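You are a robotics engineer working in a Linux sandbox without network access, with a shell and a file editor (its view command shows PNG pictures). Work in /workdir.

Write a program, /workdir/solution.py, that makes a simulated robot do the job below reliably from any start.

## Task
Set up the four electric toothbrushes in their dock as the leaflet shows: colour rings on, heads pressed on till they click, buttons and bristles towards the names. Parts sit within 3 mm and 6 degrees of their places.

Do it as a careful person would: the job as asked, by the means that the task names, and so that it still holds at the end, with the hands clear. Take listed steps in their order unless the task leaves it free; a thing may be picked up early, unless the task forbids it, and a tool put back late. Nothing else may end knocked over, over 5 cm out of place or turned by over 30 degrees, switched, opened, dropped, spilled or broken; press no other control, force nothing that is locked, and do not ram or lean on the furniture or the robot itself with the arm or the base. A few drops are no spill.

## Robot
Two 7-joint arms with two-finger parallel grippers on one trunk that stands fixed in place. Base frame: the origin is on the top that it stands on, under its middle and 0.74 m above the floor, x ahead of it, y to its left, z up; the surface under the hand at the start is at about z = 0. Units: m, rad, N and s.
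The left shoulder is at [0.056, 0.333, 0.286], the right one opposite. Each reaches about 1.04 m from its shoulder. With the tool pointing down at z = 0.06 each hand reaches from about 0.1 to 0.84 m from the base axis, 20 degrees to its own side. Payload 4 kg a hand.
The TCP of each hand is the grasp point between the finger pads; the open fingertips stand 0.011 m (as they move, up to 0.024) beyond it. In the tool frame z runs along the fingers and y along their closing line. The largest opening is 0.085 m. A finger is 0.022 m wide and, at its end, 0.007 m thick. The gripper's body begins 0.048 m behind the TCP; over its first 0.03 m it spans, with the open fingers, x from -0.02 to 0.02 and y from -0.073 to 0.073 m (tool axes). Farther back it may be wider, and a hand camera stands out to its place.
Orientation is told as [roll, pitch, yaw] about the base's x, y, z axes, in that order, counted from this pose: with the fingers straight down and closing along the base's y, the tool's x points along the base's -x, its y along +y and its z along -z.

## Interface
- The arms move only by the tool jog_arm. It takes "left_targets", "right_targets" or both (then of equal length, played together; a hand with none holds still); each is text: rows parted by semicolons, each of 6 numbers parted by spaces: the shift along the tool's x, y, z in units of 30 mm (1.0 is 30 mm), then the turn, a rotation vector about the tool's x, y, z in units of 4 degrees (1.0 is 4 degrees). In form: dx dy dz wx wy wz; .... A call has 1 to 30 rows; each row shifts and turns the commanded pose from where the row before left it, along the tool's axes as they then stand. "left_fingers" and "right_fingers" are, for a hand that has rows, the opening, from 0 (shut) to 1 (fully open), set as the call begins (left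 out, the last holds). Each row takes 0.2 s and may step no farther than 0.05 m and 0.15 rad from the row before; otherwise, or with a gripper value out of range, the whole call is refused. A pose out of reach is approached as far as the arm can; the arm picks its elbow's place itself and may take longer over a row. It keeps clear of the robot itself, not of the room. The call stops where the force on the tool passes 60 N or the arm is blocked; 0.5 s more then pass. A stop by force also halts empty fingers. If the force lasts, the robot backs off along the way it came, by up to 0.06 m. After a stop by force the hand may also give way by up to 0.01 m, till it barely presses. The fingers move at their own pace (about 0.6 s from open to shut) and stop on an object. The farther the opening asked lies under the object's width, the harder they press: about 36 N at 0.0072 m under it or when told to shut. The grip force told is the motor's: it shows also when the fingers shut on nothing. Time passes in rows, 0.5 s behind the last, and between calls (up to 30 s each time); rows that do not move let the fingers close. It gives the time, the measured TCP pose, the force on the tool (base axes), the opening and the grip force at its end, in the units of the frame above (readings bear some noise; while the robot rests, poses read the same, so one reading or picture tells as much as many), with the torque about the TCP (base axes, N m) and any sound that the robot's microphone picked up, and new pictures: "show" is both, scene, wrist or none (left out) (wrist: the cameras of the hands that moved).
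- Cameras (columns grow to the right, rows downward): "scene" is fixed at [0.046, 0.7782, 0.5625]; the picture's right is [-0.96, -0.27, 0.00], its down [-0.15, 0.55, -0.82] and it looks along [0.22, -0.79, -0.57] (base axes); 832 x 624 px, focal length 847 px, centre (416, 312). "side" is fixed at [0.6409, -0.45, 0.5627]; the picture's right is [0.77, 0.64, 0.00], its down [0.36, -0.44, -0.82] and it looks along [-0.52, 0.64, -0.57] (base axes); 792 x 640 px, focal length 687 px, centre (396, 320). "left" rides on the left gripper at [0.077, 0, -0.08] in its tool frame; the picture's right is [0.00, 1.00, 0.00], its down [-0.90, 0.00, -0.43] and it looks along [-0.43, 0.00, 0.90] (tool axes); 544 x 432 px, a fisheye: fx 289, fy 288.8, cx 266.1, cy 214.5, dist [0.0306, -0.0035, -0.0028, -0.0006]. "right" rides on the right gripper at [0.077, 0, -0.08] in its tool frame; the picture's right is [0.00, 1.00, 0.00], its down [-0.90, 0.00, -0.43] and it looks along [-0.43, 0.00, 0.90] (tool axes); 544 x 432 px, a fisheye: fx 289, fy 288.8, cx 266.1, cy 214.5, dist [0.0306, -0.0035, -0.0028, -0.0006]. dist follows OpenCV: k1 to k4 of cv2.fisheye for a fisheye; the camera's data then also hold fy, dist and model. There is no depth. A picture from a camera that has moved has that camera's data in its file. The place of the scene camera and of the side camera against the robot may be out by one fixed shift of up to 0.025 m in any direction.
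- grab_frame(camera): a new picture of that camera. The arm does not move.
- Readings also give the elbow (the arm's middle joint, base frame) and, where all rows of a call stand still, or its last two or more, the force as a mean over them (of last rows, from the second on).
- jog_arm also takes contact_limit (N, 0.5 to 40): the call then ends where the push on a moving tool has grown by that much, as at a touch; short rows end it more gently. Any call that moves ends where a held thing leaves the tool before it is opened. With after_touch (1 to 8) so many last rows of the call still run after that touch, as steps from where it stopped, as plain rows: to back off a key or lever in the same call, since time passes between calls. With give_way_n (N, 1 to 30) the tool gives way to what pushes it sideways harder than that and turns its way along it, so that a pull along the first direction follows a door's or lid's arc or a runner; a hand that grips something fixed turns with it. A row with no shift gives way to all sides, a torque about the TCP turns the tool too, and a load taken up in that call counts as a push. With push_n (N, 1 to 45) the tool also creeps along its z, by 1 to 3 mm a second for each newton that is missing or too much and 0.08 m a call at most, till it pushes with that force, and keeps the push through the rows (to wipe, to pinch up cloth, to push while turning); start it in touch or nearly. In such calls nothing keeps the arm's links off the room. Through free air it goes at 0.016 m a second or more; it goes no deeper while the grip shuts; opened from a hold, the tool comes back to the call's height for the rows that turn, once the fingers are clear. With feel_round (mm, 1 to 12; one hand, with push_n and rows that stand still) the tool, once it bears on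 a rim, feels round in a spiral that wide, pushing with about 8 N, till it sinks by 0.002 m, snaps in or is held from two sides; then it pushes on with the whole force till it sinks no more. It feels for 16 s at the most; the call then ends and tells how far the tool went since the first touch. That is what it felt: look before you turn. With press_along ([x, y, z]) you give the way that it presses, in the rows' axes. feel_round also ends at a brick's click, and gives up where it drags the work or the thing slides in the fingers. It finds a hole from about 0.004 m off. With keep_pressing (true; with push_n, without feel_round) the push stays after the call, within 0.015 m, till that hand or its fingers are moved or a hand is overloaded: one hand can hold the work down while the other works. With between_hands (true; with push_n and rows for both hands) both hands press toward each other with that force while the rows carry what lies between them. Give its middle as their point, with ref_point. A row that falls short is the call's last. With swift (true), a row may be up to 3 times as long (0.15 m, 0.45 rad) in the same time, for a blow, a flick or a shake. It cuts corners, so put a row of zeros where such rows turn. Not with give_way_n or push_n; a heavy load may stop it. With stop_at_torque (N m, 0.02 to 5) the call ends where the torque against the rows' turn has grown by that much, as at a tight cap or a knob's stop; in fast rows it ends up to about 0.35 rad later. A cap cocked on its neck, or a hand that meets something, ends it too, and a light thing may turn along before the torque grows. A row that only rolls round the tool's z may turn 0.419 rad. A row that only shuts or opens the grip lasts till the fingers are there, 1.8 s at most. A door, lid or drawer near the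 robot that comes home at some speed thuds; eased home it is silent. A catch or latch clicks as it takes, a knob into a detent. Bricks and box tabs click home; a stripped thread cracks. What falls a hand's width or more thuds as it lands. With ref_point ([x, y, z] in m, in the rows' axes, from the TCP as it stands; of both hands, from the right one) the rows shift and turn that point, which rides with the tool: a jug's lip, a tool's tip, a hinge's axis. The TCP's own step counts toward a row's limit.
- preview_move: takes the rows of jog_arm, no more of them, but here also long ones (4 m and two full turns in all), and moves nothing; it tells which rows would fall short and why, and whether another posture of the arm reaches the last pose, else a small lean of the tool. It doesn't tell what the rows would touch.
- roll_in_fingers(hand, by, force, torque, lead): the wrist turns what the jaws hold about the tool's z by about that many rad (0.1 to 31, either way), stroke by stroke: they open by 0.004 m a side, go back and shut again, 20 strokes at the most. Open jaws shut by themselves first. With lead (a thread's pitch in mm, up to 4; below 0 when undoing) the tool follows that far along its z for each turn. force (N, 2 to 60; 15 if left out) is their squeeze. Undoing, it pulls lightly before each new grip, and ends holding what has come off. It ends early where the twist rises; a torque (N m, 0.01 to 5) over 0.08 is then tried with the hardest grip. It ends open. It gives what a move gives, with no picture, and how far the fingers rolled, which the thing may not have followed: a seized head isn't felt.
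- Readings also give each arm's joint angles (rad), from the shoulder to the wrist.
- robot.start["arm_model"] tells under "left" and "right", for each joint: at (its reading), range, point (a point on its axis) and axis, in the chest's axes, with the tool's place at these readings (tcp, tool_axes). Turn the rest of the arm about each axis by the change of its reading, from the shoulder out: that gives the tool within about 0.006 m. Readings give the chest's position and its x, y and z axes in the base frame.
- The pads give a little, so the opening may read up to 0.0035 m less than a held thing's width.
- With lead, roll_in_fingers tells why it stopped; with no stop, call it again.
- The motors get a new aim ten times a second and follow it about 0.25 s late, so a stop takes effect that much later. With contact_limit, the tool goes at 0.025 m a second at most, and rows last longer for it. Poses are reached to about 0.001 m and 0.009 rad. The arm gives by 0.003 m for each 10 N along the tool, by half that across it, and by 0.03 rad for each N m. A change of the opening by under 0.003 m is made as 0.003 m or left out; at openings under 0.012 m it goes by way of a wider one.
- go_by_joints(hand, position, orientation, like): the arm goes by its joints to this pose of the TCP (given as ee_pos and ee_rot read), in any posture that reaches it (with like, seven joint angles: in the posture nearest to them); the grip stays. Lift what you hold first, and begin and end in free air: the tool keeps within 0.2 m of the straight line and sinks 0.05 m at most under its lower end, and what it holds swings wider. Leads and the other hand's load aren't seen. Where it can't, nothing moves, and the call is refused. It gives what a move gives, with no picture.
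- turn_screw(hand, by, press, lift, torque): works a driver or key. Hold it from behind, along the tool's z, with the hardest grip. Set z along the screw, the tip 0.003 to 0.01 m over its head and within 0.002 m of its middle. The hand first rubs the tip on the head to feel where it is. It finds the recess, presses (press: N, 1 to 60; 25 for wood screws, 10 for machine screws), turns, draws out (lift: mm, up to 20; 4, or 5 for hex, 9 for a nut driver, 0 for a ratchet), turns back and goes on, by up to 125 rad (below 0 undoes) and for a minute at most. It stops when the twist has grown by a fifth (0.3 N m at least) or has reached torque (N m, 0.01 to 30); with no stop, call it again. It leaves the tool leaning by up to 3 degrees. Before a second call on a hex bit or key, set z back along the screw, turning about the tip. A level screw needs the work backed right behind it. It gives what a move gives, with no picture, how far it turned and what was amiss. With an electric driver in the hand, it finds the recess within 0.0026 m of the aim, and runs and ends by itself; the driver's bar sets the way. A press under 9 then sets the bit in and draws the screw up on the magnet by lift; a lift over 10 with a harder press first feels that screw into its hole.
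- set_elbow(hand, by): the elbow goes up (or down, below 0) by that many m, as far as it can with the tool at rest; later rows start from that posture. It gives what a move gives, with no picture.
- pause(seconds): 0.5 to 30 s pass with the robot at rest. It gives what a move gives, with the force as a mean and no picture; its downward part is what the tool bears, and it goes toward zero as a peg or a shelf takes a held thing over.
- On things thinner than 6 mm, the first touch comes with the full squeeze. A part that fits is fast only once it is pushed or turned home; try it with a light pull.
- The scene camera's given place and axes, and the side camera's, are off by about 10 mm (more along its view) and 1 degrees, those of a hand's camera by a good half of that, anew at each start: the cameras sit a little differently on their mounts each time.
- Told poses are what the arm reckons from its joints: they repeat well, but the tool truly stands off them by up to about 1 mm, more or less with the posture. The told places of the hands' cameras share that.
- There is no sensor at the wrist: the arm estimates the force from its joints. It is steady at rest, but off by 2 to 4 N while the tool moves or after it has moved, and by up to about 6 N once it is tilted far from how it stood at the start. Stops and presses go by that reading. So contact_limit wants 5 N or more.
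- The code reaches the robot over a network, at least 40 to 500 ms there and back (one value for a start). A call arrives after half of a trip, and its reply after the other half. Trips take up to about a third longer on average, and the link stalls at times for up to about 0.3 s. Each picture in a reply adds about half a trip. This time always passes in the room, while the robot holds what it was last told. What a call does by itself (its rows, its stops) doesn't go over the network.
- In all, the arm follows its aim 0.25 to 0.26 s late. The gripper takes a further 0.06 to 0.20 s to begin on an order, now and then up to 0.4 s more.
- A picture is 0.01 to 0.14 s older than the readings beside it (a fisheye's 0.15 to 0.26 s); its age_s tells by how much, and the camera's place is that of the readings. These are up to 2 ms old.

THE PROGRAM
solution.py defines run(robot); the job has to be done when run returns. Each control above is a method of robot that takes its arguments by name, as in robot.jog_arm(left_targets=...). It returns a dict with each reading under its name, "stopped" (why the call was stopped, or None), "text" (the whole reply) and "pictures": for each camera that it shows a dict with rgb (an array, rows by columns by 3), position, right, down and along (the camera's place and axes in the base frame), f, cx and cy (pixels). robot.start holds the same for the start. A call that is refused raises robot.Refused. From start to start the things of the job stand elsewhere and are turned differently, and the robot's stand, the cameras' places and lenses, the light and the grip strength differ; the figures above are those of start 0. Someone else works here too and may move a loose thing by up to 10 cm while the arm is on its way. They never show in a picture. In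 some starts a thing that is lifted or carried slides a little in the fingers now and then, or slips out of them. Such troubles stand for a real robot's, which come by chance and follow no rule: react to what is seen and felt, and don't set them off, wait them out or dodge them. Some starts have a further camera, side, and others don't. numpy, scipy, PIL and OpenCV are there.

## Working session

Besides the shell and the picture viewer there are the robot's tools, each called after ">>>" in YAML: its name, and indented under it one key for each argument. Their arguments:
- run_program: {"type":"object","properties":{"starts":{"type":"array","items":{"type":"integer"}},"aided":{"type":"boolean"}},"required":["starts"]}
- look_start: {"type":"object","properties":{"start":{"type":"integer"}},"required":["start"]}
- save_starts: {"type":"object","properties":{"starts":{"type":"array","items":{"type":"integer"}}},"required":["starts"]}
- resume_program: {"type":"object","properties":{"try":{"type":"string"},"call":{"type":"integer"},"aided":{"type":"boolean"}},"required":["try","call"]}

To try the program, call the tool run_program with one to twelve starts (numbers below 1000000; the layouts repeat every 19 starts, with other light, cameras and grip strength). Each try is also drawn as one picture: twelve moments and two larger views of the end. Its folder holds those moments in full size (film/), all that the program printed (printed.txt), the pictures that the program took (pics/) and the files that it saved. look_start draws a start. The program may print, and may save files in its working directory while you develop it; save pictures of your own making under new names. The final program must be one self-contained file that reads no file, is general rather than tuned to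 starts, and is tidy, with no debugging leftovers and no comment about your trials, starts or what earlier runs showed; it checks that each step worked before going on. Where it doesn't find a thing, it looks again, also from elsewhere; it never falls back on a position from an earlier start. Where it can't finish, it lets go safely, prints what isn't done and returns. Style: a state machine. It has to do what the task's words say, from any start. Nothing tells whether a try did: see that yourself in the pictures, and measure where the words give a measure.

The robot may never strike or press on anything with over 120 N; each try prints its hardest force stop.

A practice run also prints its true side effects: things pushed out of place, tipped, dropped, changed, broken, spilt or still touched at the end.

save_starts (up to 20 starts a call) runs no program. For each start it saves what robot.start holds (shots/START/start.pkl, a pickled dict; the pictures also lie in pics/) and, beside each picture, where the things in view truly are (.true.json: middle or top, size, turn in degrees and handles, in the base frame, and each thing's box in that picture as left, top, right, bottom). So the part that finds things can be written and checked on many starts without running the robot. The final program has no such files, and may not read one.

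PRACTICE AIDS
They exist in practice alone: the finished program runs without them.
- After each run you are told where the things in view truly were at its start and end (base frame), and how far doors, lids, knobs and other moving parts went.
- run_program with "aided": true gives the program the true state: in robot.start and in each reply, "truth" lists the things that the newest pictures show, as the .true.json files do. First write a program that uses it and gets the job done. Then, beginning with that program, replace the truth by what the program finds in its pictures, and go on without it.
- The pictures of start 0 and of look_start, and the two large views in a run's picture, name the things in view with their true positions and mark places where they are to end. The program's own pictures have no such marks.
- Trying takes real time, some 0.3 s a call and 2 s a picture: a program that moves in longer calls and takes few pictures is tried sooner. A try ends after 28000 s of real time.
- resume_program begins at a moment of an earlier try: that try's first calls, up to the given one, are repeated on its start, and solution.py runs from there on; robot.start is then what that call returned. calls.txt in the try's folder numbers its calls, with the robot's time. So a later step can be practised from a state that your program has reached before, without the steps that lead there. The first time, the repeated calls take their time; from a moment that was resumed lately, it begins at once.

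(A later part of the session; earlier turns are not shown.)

```bash
cd /workdir; cat src/f_find.py src/g_parts.py
```

```text
# ---------------------------------------------------------------- finding things

CELL = 0.005
CELLS = grid(np.arange(-60, 200) * CELL, np.arange(-200, 200) * CELL, [0.0]).reshape(260, 400, 3)
FLAT = (0.01, 0.01, 0.0003, 0.002, 0.002, 0.1)


def cell_of(points):
    """The row and column of the cell under each point."""
    index = np.rint((points[..., :2] - CELLS[0, 0, :2]) / CELL).astype(int)
    return tuple(np.moveaxis(np.clip(index, 0, np.array(CELLS.shape[:2]) - 1), -1, 0))


def top_view(views, colour, height):
    """For each cell, the share of the pictures that show that colour there, and how many show it at all."""
    points = CELLS + height * UP
    total, count = np.zeros((2,) + CELLS.shape[:2], np.float32)
    for view in views:
        seen = view.sees(points)
        total[seen] += view.likeness(points[seen], colour)
        count += seen
    return (total + 0.02) / (count + 0.1), count


def match(zones, span):
    """The pose on the table at which each zone (image, x from, x to, y from, y to) lies best on its image."""
    half = int(max(max(map(abs, bounds)) for _, *bounds in zones) * 1.2 / CELL) + 2
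    offsets = grid(*[np.arange(-half, half + 1) * CELL] * 2, [0.0]).reshape(2 * half + 1, -1, 3)
    best = (0.0, None)
    for yaw in np.arange(0, span, math.radians(5)):
        x, y, _ = np.moveaxis(offsets @ about_z(yaw), -1, 0)
        score = 1.0
        for image, left, right, near, far in zones:
            kernel = ((x >= left) & (x <= right) & (y >= near) & (y <= far)).astype(np.float32)
            score = score * cv2.filter2D(image, -1, kernel / kernel.sum(), borderType=cv2.BORDER_CONSTANT)
        if score.max() > best[0]:
            best = float(score.max()), (CELLS.reshape(-1, 3)[score.argmax()], about_z(yaw))
    return best


def find_slab(views, colour, half, height):
    """A flat block of that colour with table round it; its pose is known but for a half turn."""
    inside, table = top_view(views, colour, height)[0], top_view(views, "table", height)[0]
    around = 0.25 + 0.75 * table
    x, y = half
    score, pose = match([(inside, 0.012 - x, 0, 0.007 - y, y - 0.007), (inside, 0, x - 0.012, 0.007 - y, y - 0.007),
                         (around, -x, x, y + 0.006, y + 0.02), (around, -x, x, -y - 0.02, -y - 0.006),
                         (around, x + 0.005, x + 0.02, -y, y), (around, -x - 0.02, -x - 0.005, -y, y)], math.pi)
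    return pose if score > 0.04 else None


def find_dock(views, cover, calibrating=False):
    pose = find_slab(views, "white", DOCK_HALF, DOCK_TOP)
    if pose is None:
        return None
    if calibrating:
        pose = calibrate(views, dock_body_outline, pose, 14)
    else:
        pose = Fit(dock_body_outline, pose, views, FLAT, 10, cover).pose
    fit = max((Fit(dock_outline, (pose[0], pose[1] @ about_z(half_turn)), views, FLAT, 3, cover)
               for half_turn in (0, math.pi)), key=lambda fit: fit.support)
    if fit.support < 0.4 or fit.count < 60:
        return None
    return calibrate(views, dock_outline, fit.pose, 3) if calibrating else fit.pose


def find_holder(views, cover):
    pose = find_slab(views, "wood", HOLDER_HALF, HOLDER_TOP)
    fit = pose and Fit(holder_outline, pose, views, FLAT, 6, cover)
    return fit.pose if fit and fit.support > 0.35 else None


def find_leaflet(views, cover):
    paper, table = top_view(views, "white", 0.0)[0], 0.1 + 0.9 * top_view(views, "table", 0.0)[0]
    x = LEAFLET_HALF
    score, pose = match([(paper, 0.01 - x, -x / 2, 0.006, 0.06), (paper, x / 2, x - 0.01, 0.006, 0.06),
                         (table, -x, 0, -0.02, -0.005), (table, 0, x, -0.02, -0.005),
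                         (table, x + 0.01, x + 0.04, -0.02, 0.02), (table, -x - 0.04, -x - 0.01, -0.02, 0.02)],
                        2 * math.pi)
    fit = pose and Fit(leaflet_outline, pose, views, FLAT, 12, cover)
    return fit.pose if fit and score > 0.04 and fit.support > 0.3 else None


def find_wall(table, leaflet):
    """The table's straight edge behind the leaflet: the way towards it, and its distance from the origin."""
    ways = apply(about_z(np.radians(np.arange(-30.0, 31))), leaflet[1][:, 1])
    reach = CELLS[table][::3] @ ways.T
    far = np.percentile(reach, 99.8, axis=0)
    best = (reach > far - 0.04).sum(0).argmax()
    return ways[best], far[best]


def disc(radius):
    return cv2.getStructuringElement(cv2.MORPH_ELLIPSE, (2 * round(radius / CELL) + 1,) * 2)


def largest_patch(mask):
    labels, _ = ndimage.label(cv2.morphologyEx(mask.astype(np.uint8), cv2.MORPH_OPEN, disc(0.01)))
    return labels == 1 + np.bincount(labels.ravel(), minlength=2)[1:].argmax()


def hull_of(mask):
    corners = cv2.convexHull(cv2.findNonZero(mask.astype(np.uint8)))
    return cv2.fillConvexPoly(np.zeros(mask.shape, np.uint8), corners, 1) > 0


# ---------------------------------------------------------------- the parts

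YAWS = np.radians(np.arange(0, 360, 15))
PITCHES = np.radians([0, -15, 15, -30, 30, -45, 45, -60, 60])


def probe_table(*groups):
    """Probes as colours and rows of point, offset across the line of sight, and weight (below 0: not that colour)."""
    rows = [(colour, [*point, aside, weight]) for colour, points, offsets, weight in groups
            for point in points for aside in offsets]
    return np.array([colour for colour, _ in rows]), np.array([row for _, row in rows])


def on_axis(*heights):
    return np.outer(heights, UP)


class Part:
    """One of the things to be put in place; pose is where it was last seen.

    Each kind tells: bulk (capsules along its axis: from, to, radius), the height and width at which it is held,
    how deep the pads bite and how far the fingers open for it, the height of its seat over the socket's floor,
    and how far above the seat it can still be stuck (entry) or is surely in (snug).
    """

    rolls = (0.0,)
    worth_a_look = False

    def __init__(self, slot):
        self.slot = slot
        self.pose = None
        self.lost = True
        self.tries = 0

    def settle(self, pose):
        """Notes the part at a new place."""
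        self.pose, self.lost = pose, False

    def gripped(self):
        """Notes that the fingers have shut on the part."""

    def released(self, pose):
        self.pose = pose

    @property
    def radius(self):
        return self.bulk[0][2]

    @property
    def middle(self):
        return self.pose[0] + self.hold / 2 * self.pose[1][:, 2]

    @property
    def upright(self):
        return self.pose[1][2, 2] > 0.9

    def capsules(self, pose):
        return [(pose[0] + low * pose[1][:, 2], pose[0] + high * pose[1][:, 2], radius)
                for low, high, radius in self.bulk]

    def spheres(self, pose):
        return np.array([[*centre, radius + 0.004] for start, end, radius in self.capsules(pose)
                         for centre in np.linspace(start, end, 2 + int(length(end - start) / 0.015))])

    def resemblance(self, views, positions, axes, cover=None, alone=True):
        """How much the pictures look as if the part were at each pose, and how much of it they show, summed.

        With alone, its colour beside the pose counts against it.
        """
        colours, table = self.probes
        points = positions[:, None] + table[:, :3] @ inverse(axes)
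        inside, outside = np.maximum(table[:, 4], 0), np.maximum(-table[:, 4], 0) * alone
        total, shown = np.zeros((2, len(positions)))
        for view in views:
            probes = points + table[:, 3:4] * unit(np.cross(points - view.place, axes[..., None, :, 2]))
            seen, like = view.sees(probes), np.zeros(probes.shape[:2])
            if cover:
                seen &= ~cover.hides(view.place, probes.reshape(-1, 3)).reshape(seen.shape)
            score = 1.0
            for colour in set(colours):
                mine = colours == colour
                like[:, mine] = view.likeness(probes[:, mine], colour) * seen[:, mine]
                score = score * (like @ (inside * mine)) / (seen @ (inside * mine) + 1e-6)
            share = seen @ inside / inside.sum()
            total += share * score * (1 - like @ outside / np.maximum(seen @ outside, 1))
            shown += share
        return total, shown

    def standing(self):
        """The ways that the part can stand on a spot, as offset and axes."""
        return [(np.zeros(3), about_z(roll)) for roll in self.rolls]

    def lying(self):
        """The ways that the part can lie with its first probe over a spot."""
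        frames = [about_z(yaw) @ about_y(math.pi / 2) @ about_z(roll) for yaw in YAWS for roll in self.rolls[::2]]
        return [(self.radius * UP - axes @ self.probes[1][0, :3] * (1, 1, 0), axes) for axes in frames]

    def grips(self):
        """The tool's poses in the part's frame, by yaw and pitch, and the cost of each."""
        up = self.pose[1][2]
        yaw, pitch = np.meshgrid(YAWS + (0 if self.upright else math.atan2(up[1], up[0])), PITCHES, indexing="ij")
        axes = tool_axes(yaw, pitch)
        ahead, aside, down = np.moveaxis(up @ axes, -1, 0)
        spare = (self.hold if self.upright else self.radius) - 0.002
        share = np.minimum(spare / (0.011 * np.abs(ahead) + self.bite * np.abs(down) + 1e-9), 1)
        pad = np.stack([-0.011 * (1 - share) * np.sign(ahead.round(1)), 0 * share, 0.0235 - self.bite * share], -1)
        cost = np.where((np.abs(aside) < 0.2) & (down < -0.45), 2.0 * np.abs(pitch), np.inf)
        return (self.hold * UP - apply(axes, pad), axes), cost


class Handle(Part):
    bulk = ((0.0135, 0.115, 0.0135), (0.115, 0.138, 0.0105), (0.138, 0.167, 0.004))
    hold, width, bite, opening = 0.111, 0.0256, 0.0065, 0.046
    seat, entry, snug = 0.0, RIM_TOP - DOCK_TOP, 0.006
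    twists = np.where(YAWS == 0, 0, 6 + np.abs(wrap(YAWS)))
    outline = staticmethod(handle_outline)

    def __init__(self, slot):
        super().__init__(slot)
        colour = BRUSHES[slot][0]
        self.name = colour + " handle"
        self.telltale = (0, 0, 1) if colour in ("black", "white") else (1.5, 1.5, 0)
        self.probes = probe_table((colour, on_axis(0.118, 0.130, 0.105, 0.022, 0.010), [0], 1),
                                  (colour, on_axis(0.045, 0.080), [-0.009, 0.009], 0.5),
                                  (colour, on_axis(0.020, 0.060, 0.110), [-0.021, 0.021], -1))

    def settle(self, pose):
        super().settle(pose)
        self.yaw_doubt = math.inf
        self.votes = np.zeros(len(YAWS))
        self.looks = 0

    def released(self, pose):
        """Its front is to be checked again where it now stands."""
        self.pose, self.looks = pose, 0
        self.yaw_doubt += 0.08
        self.votes *= min(1, 4 / max(self.votes.max(), 1))

    @property
    def worth_a_look(self):
        return self.upright and self.yaw_doubt > math.radians(2) and self.looks < 5

    def read_front(self, view, position, cover):
        """Takes in what a picture, which shows the handle at that position, tells of the way that it faces."""
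        self.votes += self._votes(view, position, cover)
        best, distance = self.votes.argmax(), length(view.place - position - BUTTON[2] * self.pose[1][:, 2])
        if self.votes[best] < 3:
            self.yaw_doubt = math.inf
        if self.votes[best] < 3 or distance > 0.43:
            return
        if self.votes[best] > self.votes[[-1, 0, 1]].max() + 1 or math.isinf(self.yaw_doubt):
            self._spin(YAWS[best])
            self.votes, self.yaw_doubt = np.roll(self.votes, -best), 0.15
        axes = self.pose[1]
        fit = Fit(lambda eye: np.concatenate([handle_outline(eye), panel_outline(eye)]), (position, axes), [view],
                  (0.001, 0.001, 0.001, 0.003, 0.003, 0.15), 1 / distance, cover, axes)
        panel = Fit(panel_outline, fit.pose, [view], (1e-5,) * 6, 1.5, cover)
        if panel.count >= 8 and panel.support > 0.55:
            spin, doubt = fit.change[5], math.hypot(fit.doubt[5], 0.01)
            share = self.yaw_doubt ** 2 / (self.yaw_doubt ** 2 + doubt ** 2)
            self._spin(share * spin)
            self.yaw_doubt = max(doubt * math.sqrt(share), abs(spin) * min(share, 1 - share), 0.015)

    def _spin(self, angle):
        self.pose = self.pose[0], self.pose[1] @ about_z(angle)

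    def _votes(self, view, position, cover):
        """For each turn of the handle, how much the picture speaks for a panel there."""
        spokes = apply(self.pose[1] @ about_z(np.radians(np.arange(0, 360, 5))), FRONT)
        points = position + 0.0135 * spokes[:, None] + np.outer([0.068, 0.076, 0.106, 0.110], self.pose[1][:, 2])
        sight = view.place - points[:, 1]
        head_on = (unit(sight) * spokes).sum(1)
        hidden = cover.hides(view.place, points.reshape(-1, 3)).reshape(points.shape[:2]) | ~view.sees(points)
        weight = ~hidden.any(1) * (head_on > 0.45 * head_on.max()) * np.clip(0.5 * head_on / length(sight), 0, 1) ** 2
        inside, above = (view.tints(points[:, pair]).mean(1) for pair in ([0, 1], [2, 3]))
        contrast = length((inside - above) * self.telltale)
        return ndimage.convolve1d(weight * (2 * ramp(contrast - 0.35, 0.2) - 1), np.ones(15), mode="wrap")[::3]


class Ring(Part):
    bulk = ((0.0039, 0.0041, RING_OUTER),)
    hold, width, bite, opening = 0.006, 0.0164, 0.0065, 0.036
    seat, entry, snug = SHOULDER, SHAFT_TOP - SHOULDER, 0.004
    twists = np.zeros(len(YAWS))
    yaw_doubt = 0.0
    outline = staticmethod(ring_outline)

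    def __init__(self, slot):
        super().__init__(slot)
        colour = BRUSHES[slot][1]
        self.name = colour + " ring"
        self.probes = probe_table((colour, 0.0072 * circle(8) + 0.006 * UP, [0], 1),
                                  (colour, 0.018 * circle(8) + 0.004 * UP, [0], -1))


class Head(Part):
    bulk = ((0.007, 0.060, 0.007), (0.068, 0.070, 0.0085))
    hold, width, bite, opening = DISC_AT, 0.0132, 0.0085, 0.026
    seat, entry, snug = NECK_TOP, SHAFT_TOP - NECK_TOP, 0.017
    twists = np.where(YAWS == 0, 0, np.inf)
    rolls = YAWS[::3]
    outline = staticmethod(head_outline)
    probes = probe_table(("bristle", on_axis(DISC_AT + 0.001) + 0.008 * FRONT, [-0.002, 0.002], 2),
                         ("white", on_axis(DISC_AT + 0.003), [-0.002, 0.002], 1),
                         ("white", on_axis(0.025, 0.050), [0], 0.5),
                         ("bristle", on_axis(DISC_AT) - 0.003 * FRONT, [-0.018, 0.018], -1))

    def __init__(self, slot):
        super().__init__(slot)
        self.name = f"head of the {BRUSHES[slot][0]} brush"
        self.home = False

    def settle(self, pose):
        super().settle(pose)
        self.yaw_doubt = 0.3

    def gripped(self):
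        """The pads square the disc."""
        self.yaw_doubt = 0.01

    def grips(self):
        """A standing head is pinched by the edge of its disc, a lying one as it lies."""
        (position, axes), cost = super().grips()
        closing = axes[..., 1]
        across = closing @ FRONT
        cost = cost + np.where(self.upright & (np.abs(across) > 0.1), np.inf, 0)
        return (position + 0.004 * across[..., None] * closing, axes), cost
```

```bash
cd /workdir; cat src/h_scene.py
```

```text
# ---------------------------------------------------------------- the scene

WORKPLACE = np.array([0.3, 0.0, 0.0])


def camera_mast():
    mast = Space()
    mast.add_capsule((0, 0, 0.09), (-0.17, 0, 0.8), 0.018)
    mast.add_capsule((0, 0, 0.01), (0, 0, 0.02), 0.045)
    mast.add_box((-0.0175, 0, 0.075), np.eye(3), (0.0925, 0.03, 0.025))
    return mast


class Scene:
    """What is known of the table and the things on it."""

    def __init__(self, hands):
        self.hands = hands
        self.parts = [kind(slot) for kind in (Handle, Ring, Head) for slot in range(4)]
        self.held = None
        self.dock = self.holder = self.table = None
        self.screens = camera_mast()
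        self.room = Space()
        self.room.add_box((0.6, 0, 0), np.eye(3), (0.45, 1, 0.27))
        self.room.add_box((0.9, 0, 0), np.eye(3), (0.33, 1, 0.55))

    # ---- solid things

    def slabs(self):
        space = Space()
        for pose, half, top in ((self.dock, DOCK_HALF, RIM_TOP), (self.holder, HOLDER_HALF, 0.028)):
            if pose:
                space.add_box(pose[0], pose[1], (*half, top))
        return space

    def others(self, *but):
        """The parts that stand about, but for the given ones."""
        space = Space()
        for part in self.parts:
            if not part.lost and part is not self.held and part not in but:
                for capsule in part.capsules(part.pose):
                    space.add_capsule(*capsule)
        return space

    def cover(self, *but):
        """The parts, held or not, that may hide the given ones."""
        space = self.others(*but)
        if self.held and self.held not in but:
            for capsule in self.held.capsules(self.held.pose):
                space.add_capsule(*capsule)
        return space

    def obstacles(self, hand, *but, resting=True):
        """All that the hand has to keep clear of, with the other arm at rest or as it stands."""
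        space = Space(self.screens, self.room, self.slabs(), self.others(*but))
        other, = (each for each in self.hands if each is not hand)
        for link in other.chain.links(other.rest if resting and not other.resting else other.joints):
            space.add_capsule(*link)
        return space

    def columns(self):
        space = Space(self.screens)
        for hand in self.hands:
            space.add_capsule(*hand.chain.links(hand.rest)[0])
        return space

    # ---- taking in pictures

    def take(self, hand):
        """The hand's newest picture, with a note of what stood in its way."""
        view = hand.view
        view.arms = Space()
        for each in self.hands:
            for link in each.chain.links(each.joints)[:4 if each is hand else 6]:
                view.arms.add_capsule(*link)
        view.screen(Space(view.arms, self.screens))
        return view

    def chart(self, views):
        """Finds the furniture, and how the cameras sit on the hands; tells whether all was found."""
        for hand in self.hands:
            sight_fingers([view for view in views if view.hand is hand])
        dock = find_dock(views, None, calibrating=True)
        leaflet, holder = find_leaflet(views, None), find_holder(views, None)
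        if not (dock and leaflet and holder):
            return False
        self.dock, self.holder = dock, holder
        slope = np.array([0, LEAFLET_DEPTH, LEAFLET_TOP])
        tilt = turn((math.atan2(LEAFLET_TOP, LEAFLET_DEPTH), 0, 0))
        self.screens = camera_mast()
        self.screens.add_box(*compose(leaflet, (slope / 2 - 0.004 * tilt[:, 2], tilt)),
                             (LEAFLET_HALF, length(slope) / 2, 0.004))
        self.screens.add_box(*compose(leaflet, (-0.1 * FRONT, np.eye(3))), (LEAFLET_HALF, 0.1, 0.004))
        for view in views:
            view.screen(Space(view.arms, self.screens))
        self._chart_room(views, leaflet)
        return True

    def _chart_room(self, views, leaflet):
        """Notes the table, the wall behind it, and whatever else covers much of it, which is taken to be tall."""
        share, count = top_view(views, "table", 0.0)
        bare = largest_patch((share * count > 0.8) & (share > 0.3))
        way, far = find_wall(bare, leaflet)
        across, behind, _ = np.moveaxis((CELLS - leaflet[0]) @ leaflet[1], -1, 0)
        tall = ~bare & (CELLS @ way > far - 0.35) & (Space(self.columns(), self.slabs()).distance(CELLS) > 0.06)
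        tall &= (np.abs(across) > LEAFLET_HALF + 0.12) | (behind > 0.3)
        tall = cv2.morphologyEx(tall.astype(np.uint8), cv2.MORPH_OPEN, disc(0.035)) > 0
        gap = ndimage.distance_transform_edt(~tall) * CELL - 0.025
        self.table = hull_of(bare) & (CELLS @ way < far - 0.02) & ~tall & (length(CELLS - WORKPLACE) < 0.6)
        self.room = Space()
        self.room.fields = [lambda points: far - 0.01 - points @ way,
                            lambda points: np.maximum(gap[cell_of(points)], points[:, 2] - 0.55)]

    def spots(self, views):
        """The places on the table, the dock and the holder where something may stand."""
        share, count = top_view(views, "table", 0.0)
        odd = cv2.dilate(((share < 0.55) & (count > 0)).astype(np.uint8), disc(0.005)) > 0
        spots = CELLS[odd & self.table]
        spots = spots[np.minimum(self.columns().distance(spots), self.columns().distance(spots + 0.08 * UP)) > 0.01]
        for pose, half, top in ((self.dock, DOCK_HALF, DOCK_TOP), (self.holder, HOLDER_HALF, HOLDER_TOP)):
            spots[(np.abs((spots - pose[0]) @ pose[1])[:, :2] < half).all(1), 2] = top
        return spots

    def locate(self, part, views, spots):
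        """Looks for a lost part in the seats made for it, then standing on the spots, and last of all lying."""
        last, found = part.pose, []
        for places, stances in self._haunts(part, views, spots):
            found += self._candidates(part, views, places, stances)
            sureness, pose = max(found, key=lambda candidate: candidate[0], default=(0, None))
            if sureness > 0.25:
                break
        if sureness > 0.12:
            part.settle(pose)
        else:
            part.pose, part.lost = last, True

    def _haunts(self, part, views, spots):
        """Where and how the part may be, as places and stances, the likeliest first."""
        last = part.pose
        if last:
            yield last[0][None], [(0, last[1])]
        if isinstance(part, Head):
            yield compose(self.holder, (PEGS, np.eye(3)))[0], [(0, self.holder[1] @ about_z(a)) for a in (0, math.pi)]
        if isinstance(part, Handle) or self.seated(self.parts[part.slot]):
            yield self.goal(part)[0][None], [(0, self.dock[1])]
        yield spots, part.standing()
        if last:
            points = spots + part.radius * UP
            like = sum(view.likeness(points, part.probes[0][0]) * view.sees(points) for view in views)
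            yield spots[np.argsort(-like)[:min(500, (like > 0.4).sum())]], part.lying()

    def _candidates(self, part, views, spots, stances):
        """The likeliest poses of the part on the spots, each with how sure it is (0 to 1)."""
        for other in self.parts:
            if type(other) is type(part) and other is not part and not other.lost:
                spots = spots[from_segment(spots, other.pose[0], other.pose[0] + other.hold * other.pose[1][:, 2]) > 0.02]

        def score(positions, axes):
            total, shown = part.resemblance(views, positions, axes)
            return total / (shown + 0.15 * len(views) + 0.1)

        scores = np.array([score(spots + offset, axes) for offset, axes in stances])
        nearby = grid(*[np.arange(-2, 3) * CELL / 4] * 2, [0.0])
        found = []
        while len(found) < 3 and scores.max(initial=0) > 0.08:
            stance, spot = np.unravel_index(scores.argmax(), scores.shape)
            offset, axes = stances[stance]
            finer = score(spots[spot] + offset + nearby, axes)
            part.settle((spots[spot] + offset + nearby[finer > 0.95 * finer.max()].mean(0), axes))
            fit = self.fit(part, views, 0.006)
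            found.append((finer.max() * fit.support, fit.pose))
            scores[:, length(spots - spots[spot]) < 0.025] = 0
        return found

    def fit(self, part, views, doubt):
        """The part's pose where it rests, as the pictures' edges tell it."""
        roll = 1e-4 if isinstance(part, Handle) else max(part.yaw_doubt, 1e-4)
        if part.upright:
            frame, spread = np.eye(3), (doubt, doubt, 0.0005, 0.003, 0.003, roll)
        else:
            frame, spread = frame_along(part.pose[1][:, 2]), (doubt, 0.002, doubt, 0.06, 0.12, roll)
        nearest = min(length(view.place - part.middle) for view in views)
        return Fit(part.outline, part.pose, views, spread, np.clip(250 * doubt / nearest, 2, 10), self.cover(part),
                   frame, part.middle)

    def measure(self, part, view, doubt=0.006, stays=False):
        """Refines the part's pose, or with stays only its turn, on a picture; tells whether that bore it out."""
        fit = self.fit(part, [view], doubt)
        if fit.support < 0.35 or fit.count < 20:
            return False
        if not stays:
            part.pose = fit.pose
        if isinstance(part, Handle):
            part.read_front(view, fit.pose[0], self.cover(part))
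        elif part.yaw_doubt:
            part.yaw_doubt = fit.doubt[5]
        return True

    def measure_dock(self, view):
        """Refines the dock's pose on one picture, or finds it anew; tells whether the picture bore it out."""
        fit = Fit(dock_outline, self.dock, [view], (0.004, 0.004, 0.0003, 0.001, 0.001, 0.02), 5, self.cover())
        dock = fit.pose if fit.support > 0.4 and fit.count > 30 else find_dock([view], self.cover())
        self.dock = dock or self.dock
        return dock is not None

    def follow_slabs(self, views):
        """Finds the dock and the holder anew if the pictures show that they are not where they were."""
        if self._gone(dock_outline, self.dock, views):
            self.dock = find_dock(views, self.cover()) or self.dock
        if self._gone(holder_outline, self.holder, views):
            self.holder = find_holder(views, self.cover()) or self.holder

    def _gone(self, outline, pose, views):
        fit = Fit(outline, pose, views, FLAT, 3, self.cover())
        return fit.support < 0.35 and sum(len(edges.found) for edges in fit.edges) > 30

    def observe(self, view):
        """Marks the parts as lost that the picture should show but does not; tells whether all are there."""
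        missing = []
        for part in self.parts:
            if not part.lost and part is not self.held and length(part.pose[0] - view.place) < 0.5:
                positions = part.pose[0] + grid([-0.003, 0, 0.003], [-0.003, 0, 0.003], [0])
                total, shown = part.resemblance([view], positions, part.pose[1], self.cover(part), alone=False)
                if shown.min() > 0.75 and (total / shown).max() < 0.12:
                    missing.append(part)
        for part in missing:
            part.lost = True
        return not missing

    # ---- goals

    def goal(self, part):
        """Where the part belongs: rings and heads go by their handle as it stands."""
        socket = compose(self.dock, (SOCKETS[part.slot], np.eye(3)))
        if not part.seat:
            return socket
        handle = self.parts[part.slot].pose
        top = handle[0] + part.seat * handle[1][:, 2]
        return np.append(top[:2], socket[0][2] + part.seat), socket[1]

    def seated(self, part):
        if part.lost or not part.upright:
            return False
        miss = part.pose[0] - self.goal(part)[0]
        return length(miss[:2]) < 0.005 and abs(miss[2]) < part.snug

    def twist(self, part):
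        return abs(wrap(yaw_of(part.pose[1]) - yaw_of(self.dock[1]))) if part.twists.any() else 0.0

    def done(self, part):
        if not self.seated(part):
            return False
        if isinstance(part, Handle):
            return not part.worth_a_look and part.yaw_doubt < 1 and self.twist(part) < math.radians(3.5)
        return isinstance(part, Ring) or part.home

    def free_spot(self):
        """A clear place on the table, handy for both arms."""
        spots = CELLS[self.table][::5]
        clear = Space(self.columns(), self.room, self.slabs(), self.others()).distance(spots + 0.05 * UP)
        return spots[(length(spots - WORKPLACE) - 5 * np.minimum(clear, 0.09)).argmin()], np.eye(3)


# ---------------------------------------------------------------- planning

class Station:
    """Tool poses at which a hand is to work: for each its cost, its rise, and the posture at the top of that."""

    def __init__(self, hand, poses, wanted, foot, space, spheres):
        self.cost, self.rise = np.full(wanted.shape, np.inf), np.zeros(wanted.shape)
        self.top = np.zeros(wanted.shape + (7,))
        for rise, extra in ((max(CRUISE - foot, LEAST_RISE), 0), (LEAST_RISE, 2)):
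            open_ = wanted & np.isinf(self.cost)
            if open_.any() and not (extra and rise == self.rise.max()):
                cost, self.top[open_] = hand.chain.stations(poses[0][open_], poses[1][open_], rise, space, spheres)
                self.cost[open_], self.rise[open_] = cost + extra, rise


class Transfer:
    """The best way for a hand to take a part and bring it to its place, or to set it aside on the table."""

    def __init__(self, scene, hand, part, aside):
        self.hand, self.part, self.aside = hand, part, False
        self.goal, self.twists = scene.goal(part), part.twists if part.yaw_doubt < 1 else np.zeros(len(YAWS))
        if aside:
            self.set_aside(scene)
        goal, twists = self.goal, self.twists
        space, spheres = scene.obstacles(hand, part), hand_spheres(part.opening)
        grips, cost = part.grips()
        pick = Station(hand, compose(part.pose, grips), np.isfinite(cost), part.pose[0][2], space, spheres)
        steps = np.arange(len(YAWS))
        total = (cost + pick.cost)[:, None] + twists[steps - steps[:, None]][..., None]
        space = scene.obstacles(hand, part, scene.parts[part.slot])
        place = Station(hand, compose(goal, grips), np.isfinite(total).any(0), goal[0][2], space, spheres)
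        total = total + place.cost
        yaw, _, pitch = best = np.unravel_index(total.argmin(), total.shape)
        self.cost = total[best] + hand.resting
        self.grip = grips[0][yaw, pitch], grips[1][yaw, pitch]
        self.top, self.rise = pick.top[yaw, pitch], pick.rise[yaw, pitch]

    def set_aside(self, scene):
        self.aside, self.goal, self.twists = True, scene.free_spot(), np.zeros(len(YAWS))


class Vantage:
    """The best posture for a hand's camera to see a point from; merit rates the eye's places from 0 to 1."""

    def __init__(self, scene, hand, target, merit, cover):
        self.hand = hand
        yaw, away, height, pitch = grid(YAWS, (0.11, 0.17), (0.33, 0.38, 0.46), (-0.3, 0, 0.3)).T
        axes = tool_axes(yaw, pitch)
        eyes = target * (1, 1, 0) - away[:, None] * about_z(yaw)[..., 0] + height[:, None] * UP
        cost, postures = hand.chain.stations(eyes - axes @ CAMERA_PLACE, axes, 0.0, scene.obstacles(hand),
                                             hand_spheres(OPEN))
        cost += 8 * height - 7 * merit(eyes) + 8 * Space(cover, scene.columns()).hides(target, eyes)
        cost += 0.1 * np.abs(postures - hand.joints).sum(1) + hand.resting
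        self.cost, self.posture = cost.min(), postures[cost.argmin()]


class Tamping:
    """The best way for a hand to push on the top of a head with its shut fingers."""

    def __init__(self, scene, hand, head):
        self.hand, self.part = hand, head
        yaw, pitch = grid(YAWS, PITCHES[:5] / 1.5).T
        axes = tool_axes(yaw, pitch)
        grips = HEAD_LENGTH * UP - FINGERTIP * axes[..., 2], axes
        station = Station(hand, compose(scene.goal(head), grips), np.full(len(yaw), True), CRUISE,
                          scene.obstacles(hand, head), hand_spheres(0))
        cost = station.cost + 8 * np.abs(pitch) + hand.resting
        best = cost.argmin()
        self.cost, self.top, self.grip = cost[best], station.top[best], (grips[0][best], axes[best])
```

```bash
cd /workdir; cat src/i_job.py
```

```text
# ---------------------------------------------------------------- the job

State = Enum("State", "SURVEY CHOOSE SEARCH INSPECT GRASP CARRY INSERT PRESS RELEASE TAMP VERIFY RECOVER FINISH END")

MOST_TROUBLES, MOST_TRIES, MOST_LOOKS = 40, 10, 8
TOUCH, HARDEST_PUSH = 7, 48


def cheapest(plans):
    return min(plans, key=lambda plan: plan.cost)


class Job:
    """The state machine. Each state is the method of that name, which returns the next state.

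    SURVEY -> CHOOSE -> GRASP -> CARRY -> INSERT (-> PRESS) -> RELEASE -> CHOOSE ... -> VERIFY -> FINISH.
    CHOOSE also sends for SEARCH (a part is missing), INSPECT (a handle's front is not known) and TAMP (a head has
    not clicked). Trouble in any state leads to RECOVER.
    """

    def __init__(self, robot):
        self.hands = [Hand(robot, side) for side in ("left", "right")]
        self.scene = Scene(self.hands)
        self.hand = self.hands[0]
        self.part = self.plan = None
        self.grip = None
        self.twist = 0.0
        self.views = []
        self.surveys = self.troubles = 0

    def run(self):
        state = State.SURVEY
        while state is not State.END:
            try:
                state = self.step(state)
            except Trouble as trouble:
                print(f"Trouble in {state.name}: {trouble}")
                self.troubles += 1
                state = State.RECOVER if self.troubles < MOST_TROUBLES else State.FINISH

    def step(self, state):
        return getattr(self, state.name.lower())()

    # ---- moves and looks that the states share

    def go(self, hand, posture):
        """Takes a hand to a posture, with the other arm out of the way."""
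        for other in self.hands:
            if other is not hand and not other.resting:
                self.move(other, other.rest)
        self.move(hand, posture)

    def move(self, hand, posture):
        self.hand = hand
        spheres = hand_spheres(hand.opening)
        if self.scene.held:
            spheres = np.concatenate([spheres, self.part.spheres(self.grip)])
        hand.travel(posture, self.scene.obstacles(hand, resting=False), spheres)

    def see(self, pose=None):
        """A new picture from the working hand, after it has gone to the pose."""
        if pose is None:
            self.hand.look()
        else:
            self.hand.glide(pose, look=True)
        view = self.scene.take(self.hand)
        if self.scene.held:
            self.check_held(view)
        return view

    def see_from_best(self, target, merit, *but):
        """A picture of the target from a place of merit that has not been tried since the last progress."""
        tried = np.array([view.place for view in self.views] + [-UP])

        def fresh_merit(eyes):
            return merit(eyes) - 0.7 * np.exp(-length(eyes[:, None] - tried).min(1) / 0.06)

        vantage = cheapest(Vantage(self.scene, hand, target, fresh_merit, self.scene.cover(*but)) for hand in self.hands)
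        if math.isinf(vantage.cost):
            raise Trouble("no place to look from")
        self.go(vantage.hand, vantage.posture)
        self.hand.open_wide()
        self.views.append(self.see())
        return self.views[-1]

    def all_there(self, view):
        """Tells whether the picture shows the parts where they were; if not, older pictures no longer count."""
        if self.scene.observe(view):
            return True
        self.views = [view]
        return False

    def holding(self):
        return -0.004 < self.hand.opening - self.part.width < 0.006

    def check_held(self, view):
        """Makes sure that the part is still in the fingers, and measures how it sits there."""
        if not self.holding():
            raise Trouble(f"the {self.part.name} has left the fingers")
        part, pose = self.part, compose(view.tool, self.grip)
        along = pose[1][:, 2]
        ahead = unit(np.cross(view.tool[1][:, 1], along))
        frame = np.stack([ahead, np.cross(along, ahead), along], -1)
        roll = part.yaw_doubt if isinstance(part, Head) else 1e-4
        firm, slid = (Fit(part.outline, pose, [view], spread, reach, None, frame, pose[0] + part.hold * along)
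                      for spread, reach in (((0.001, 0.001, 0.0005, 0.004, 0.006, roll), 3),
                                            ((0.004, 0.001, 0.006, 0.004, 0.1, roll), 12)))
        self.fit = fit = slid if slid.count > 1.15 * firm.count + 3 else firm
        part.pose = fit.pose if fit.support > 0.3 else pose
        self.grip = compose(undo(view.tool), part.pose)

    # ---- states: finding things

    def survey(self):
        """Looks round with both hands from high up, and finds all things in those pictures."""
        if self.surveys == 4:
            return State.FINISH
        shift = (0, 0.15, -0.1, 0.08)[self.surveys]
        self.surveys += 1
        views = []
        for hand in self.hands:
            if hand.pose[0][2] < 0.305:
                hand.glide(raised(hand.pose, 0.31 - hand.pose[0][2]))
            hand.open_wide()
        for hand in sorted(self.hands, key=lambda hand: hand.inward * hand.pose[0][1]):
            side = math.copysign(2.0, hand.joints[6] * hand.chain.signs[6])
            for swing, lean, spins in ((0.3, -0.3, (side, 0, -side)), (1.0, -0.15, (-side, 0, side))):
                for spin in spins:
                    swing_, lean_ = (swing + abs(shift)) * hand.inward, lean + shift
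                    posture = hand.chain.signs * (swing_, lean_, 0, 1.62, 0, 1.32 - lean_, spin)
                    if np.abs(posture - hand.joints)[:6].max() < 0.3:
                        views.append(self.see(hand.chain.forward(posture)[:2]))
                    else:
                        self.go(hand, posture)
                        views.append(self.see())
        if not self.scene.chart(views):
            print("The dock, the holder or the leaflet was not found; looking again.")
            return State.SURVEY
        spots = self.scene.spots(views)
        for part in self.scene.parts:
            if part.lost:
                self.scene.locate(part, views, spots)
        for handle in self.scene.parts[:4]:
            for view in views:
                if not handle.lost:
                    self.scene.measure(handle, view, 0.003, stays=True)
        return State.CHOOSE

    def search(self):
        """Looks for a missing part, nearest first to where it was last seen, till a second look bears out a find."""
        scene, part = self.scene, self.part
        part.tries += 1
        last, leeway = (WORKPLACE, 0.5) if part.pose is None else (part.pose[0] * (1, 1, 0), 0.15)
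        for looks in range(MOST_LOOKS):
            count = top_view(self.views, "table", 0.0)[1]
            promise = scene.table * np.exp(-length(CELLS - last) / leeway) / (1 + count * bool(looks)) ** 2
            suspected = not part.lost
            target = part.middle if suspected else CELLS.reshape(-1, 3)[promise.argmax()] + 0.04 * UP
            part.lost = True
            self.all_there(self.see_from_best(target, lambda eyes: 0))
            scene.follow_slabs(self.views)
            scene.locate(part, self.views, scene.spots(self.views))
            if suspected and not part.lost and length(part.middle - target) < 0.03:
                return State.CHOOSE
        part.lost = True
        self.views.clear()
        return State.SURVEY

    def inspect(self):
        """Looks at a handle from where its front is likeliest to be, and measures all handles in that picture."""
        scene, handle = self.scene, self.part
        odds = (YAWS == 0) if handle.yaw_doubt < 1 else np.exp(handle.votes / 10)
        fronts = apply(handle.pose[1] @ about_z(YAWS), FRONT)
        target = handle.pose[0] + 0.07 * UP

        def merit(eyes):
            facing = np.maximum(unit((eyes - target) * (1, 1, 0)) @ fronts.T - 0.2, 0) @ odds
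            return facing / facing.max()

        handle.looks += 1
        view = self.see_from_best(target, merit, handle)
        self.all_there(view)
        if scene.seated(handle):
            scene.measure_dock(view)
        for each in scene.parts[:4]:
            if not each.lost:
                scene.measure(each, view, stays=True)
        return State.CHOOSE

    # ---- states: doing the work

    def choose(self):
        """Decides on the next step: all handles first, then all rings, then all heads."""
        scene = self.scene
        stages = [[part for part in scene.parts[i:i + 4] if not scene.done(part)] for i in (0, 4, 8)]
        todo = next((stage for stage in stages if stage), None)
        if todo is None:
            return State.VERIFY
        for self.part in scene.parts:
            if self.part.lost:
                return State.SEARCH if self.part.tries < MOST_TRIES else State.FINISH
        todo = [part for part in todo if not scene.seated(part)] or todo
        todo = [part for part in todo if part.tries < MOST_TRIES]
        for self.part in todo:
            if isinstance(self.part, Head) and scene.seated(self.part):
                return State.TAMP
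            if self.part.worth_a_look:
                return State.INSPECT
        plans = []
        for part, aside in [(part, False) for part in todo] + [(part, True) for part in todo]:
            if plans and cheapest(plans).cost < (math.inf if aside else 6.5):
                break
            plans += [Transfer(scene, hand, part, aside) for hand in self.hands]
        if not plans or math.isinf(cheapest(plans).cost):
            return State.FINISH
        self.plan = cheapest(plans)
        self.part = self.plan.part
        return State.GRASP

    def grasp(self):
        """Comes down on the part, looking on the way, takes it and lifts it."""
        scene, plan, part, hand = self.scene, self.plan, self.part, self.plan.hand
        part.tries += 1
        planned = part.pose
        self.go(hand, plan.top)
        hand.fingers(part.opening)

        def sighted(view, doubt):
            if not self.all_there(view):
                raise Trouble("something is not where it was")
            measured = scene.measure(part, view, doubt)
            if length(part.pose[0] - planned[0]) > 0.015:
                raise Trouble(f"the {part.name} is not where it was")
            return measured

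        sighted(self.see(), 0.01)
        pose = compose(part.pose, plan.grip)
        if not hand.can_reach(pose):
            raise Trouble(f"the {part.name} is out of reach")
        lead = max(end[2] + radius for _, end, radius in part.capsules(part.pose)) + 0.042 - pose[0][2]
        if not sighted(self.see(raised(pose, lead)), 0.004):
            part.lost = True
            raise Trouble(f"the {part.name} is not plain to see")
        pose = compose(part.pose, plan.grip)
        hand.glide(raised(pose, lead))
        if hand.glide(pose, step=0.005, touch=TOUCH + 2):
            raise Trouble(f"the hand met something on its way down to the {part.name}")
        sighted(self.see(), 0.002)
        hand.glide(compose(part.pose, plan.grip), step=0.005)
        hand.fingers(0)
        if not self.holding():
            raise Trouble(f"the fingers missed the {part.name}")
        self.grip = compose(undo(hand.pose), part.pose)
        scene.held = part
        part.gripped()
        hand.glide(raised(hand.aim, 0.025), step=0.008)
        self.see(raised(hand.aim, plan.rise - 0.025))
        return State.CARRY

    def carry(self):
        """Takes the held part to above its goal."""
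        scene, plan, part, hand = self.scene, self.plan, self.part, self.hand
        poses = compose(compose(plan.goal, (np.zeros((len(YAWS), 3)), about_z(YAWS))), undo(self.grip))
        station = Station(hand, poses, np.isfinite(plan.twists), plan.goal[0][2],
                          scene.obstacles(hand, scene.parts[part.slot]), hand_spheres(part.opening))
        cost = station.cost + plan.twists + 0.1 * np.abs(station.top - hand.joints).sum(1)
        if math.isinf(cost.min()):
            raise Trouble(f"the {part.name} cannot be put down as it is held")
        self.twist = YAWS[cost.argmin()]
        self.go(hand, station.top[cost.argmin()])
        return State.INSERT

    def seat_pose(self, view):
        """The tool's pose with the held part at its goal, as the picture tells it."""
        scene, plan, part = self.scene, self.plan, self.part
        self.all_there(view)
        if not plan.aside:
            handle = scene.parts[part.slot]
            seen = scene.measure_dock(view)
            if part is not handle:
                seen = scene.seated(handle) and scene.measure(handle, view, 0.003)
            if not seen or length(scene.goal(part)[0] - plan.goal[0]) > 0.015:
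                raise Trouble(f"the place for the {part.name} is not where it was")
            plan.goal = scene.goal(part)
        return compose((plan.goal[0], plan.goal[1] @ about_z(self.twist)), undo(self.grip))

    def insert(self):
        """Lowers the held part till it touches; if that is too high up, it is lifted and aimed anew."""
        part, hand = self.part, self.hand
        pose = self.seat_pose(self.see())
        if not hand.can_reach(pose):
            raise Trouble(f"the place for the {part.name} is out of reach")
        above = part.entry + 0.012
        for offset in np.concatenate([np.zeros((2, 3)), 0.002 * circle(4)]):
            pose = self.seat_pose(self.see(raised(pose, above)))
            shifted = pose[0] + pose[1] @ offset * (1, 1, 0), pose[1]
            hand.glide(raised(shifted, above - 0.004), step=0.005)
            touched = hand.glide(raised(shifted, -0.006), step=0.0025, touch=TOUCH)
            self.gap = gap = hand.pose[0][2] - pose[0][2]
            if touched and gap < part.snug and self.holding():
                return State.PRESS if isinstance(part, Head) and not self.plan.aside else State.RELEASE
            hand.glide(raised(hand.aim, above - gap), step=0.01)
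        raise Trouble(f"the {part.name} does not go in")

    def press(self):
        """Pushes the head down its shaft until it clicks, or slides in the fingers."""
        hand = self.hand
        foot = compose(hand.pose, self.grip)[0][2]
        self.part.home = hand.push_home(hand.pose[0][2] - foot + self.plan.goal[0][2] - 0.003, HARDEST_PUSH)
        return State.RELEASE

    def release(self):
        """Lets go, draws back, and checks that the part stands where it was put."""
        scene, plan, part, hand = self.scene, self.plan, self.part, self.hand
        yaw = yaw_of(compose(hand.pose, self.grip)[1])
        hand.fingers(part.opening)
        scene.held = None
        part.released((plan.goal[0], about_z(yaw)))
        self.views.clear()
        hand.glide(raised(hand.aim, 0.02), step=0.01)
        self.all_there(self.see(raised(hand.aim, LEAST_RISE - 0.02)))
        return State.CHOOSE

    def tamp(self):
        """Presses a head home that has not clicked, with the shut fingers on its top."""
        scene, head = self.scene, self.part
        head.tries += 1
        plan = cheapest(Tamping(scene, hand, head) for hand in self.hands)
        if math.isinf(plan.cost):
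            raise Trouble(f"the {head.name} is out of reach")
        hand = plan.hand
        self.go(hand, plan.top)
        view = self.see()
        if not self.all_there(view):
            raise Trouble("something is not where it was")
        scene.measure(scene.parts[head.slot], view, 0.003)
        pose = compose(scene.goal(head), plan.grip)
        hand.fingers(0)
        hand.glide(raised(pose, 0.03))
        if not hand.glide(raised(pose, -0.005), step=0.0025, touch=TOUCH):
            head.lost = True
            raise Trouble(f"the {head.name} was not felt")
        head.home = hand.push_home(pose[0][2] - 0.005, HARDEST_PUSH) or hand.pose[0][2] - pose[0][2] < 0.002
        hand.glide(raised(pose, 0.06))
        return State.CHOOSE

    def verify(self):
        """Looks at the finished dock from its front."""
        scene = self.scene
        target, front = scene.dock[0] + 0.14 * UP, scene.dock[1] @ FRONT
        view = self.see_from_best(target, lambda eyes: unit((eyes - target) * (1, 1, 0)) @ front, *scene.parts)
        return State.FINISH if self.all_there(view) else State.CHOOSE

    # ---- states: when things go wrong, and the end

    def recover(self):
        """Takes stock of the fingers, rises clear, and sets aside a part that is still held."""
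        scene, part, hand = self.scene, self.part, self.hand
        hand.wait()
        self.views.clear()
        if scene.held and not self.holding():
            part.pose, part.lost, scene.held = compose(hand.pose, self.grip), True, None
        if not scene.held and part and hand.opening < part.opening - 0.004:
            hand.fingers(part.opening)
        lowest = compose(hand.pose, self.grip)[0][2] if scene.held else hand.pose[0][2] - FINGERTIP
        if lowest < CRUISE:
            hand.glide(raised(hand.pose, min(CRUISE - lowest, LEAST_RISE + 0.03)), step=0.015)
        if not scene.held:
            return State.CHOOSE if scene.dock else State.SURVEY
        self.plan.set_aside(scene)
        return State.CARRY

    def finish(self):
        """Sets down what is still held, puts the arms to rest, and tells what is not done."""
        scene, hand = self.scene, self.hand
        try:
            if scene.held:
                hand.glide(raised(hand.pose, -compose(hand.pose, self.grip)[0][2]), step=0.005, touch=TOUCH)
                hand.fingers(self.part.opening)
                scene.held, self.part.lost = None, True
                hand.glide(raised(hand.aim, LEAST_RISE))
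            self.go(hand, hand.rest)
        except Trouble as trouble:
            print(f"The arms are not at rest: {trouble}")
        undone = [part.name for part in scene.parts if not scene.done(part)]
        print("Not done: " + ", ".join(undone) if undone else "All four toothbrushes are set up.")
        return State.END


def run(robot):
    Job(robot).run()
```

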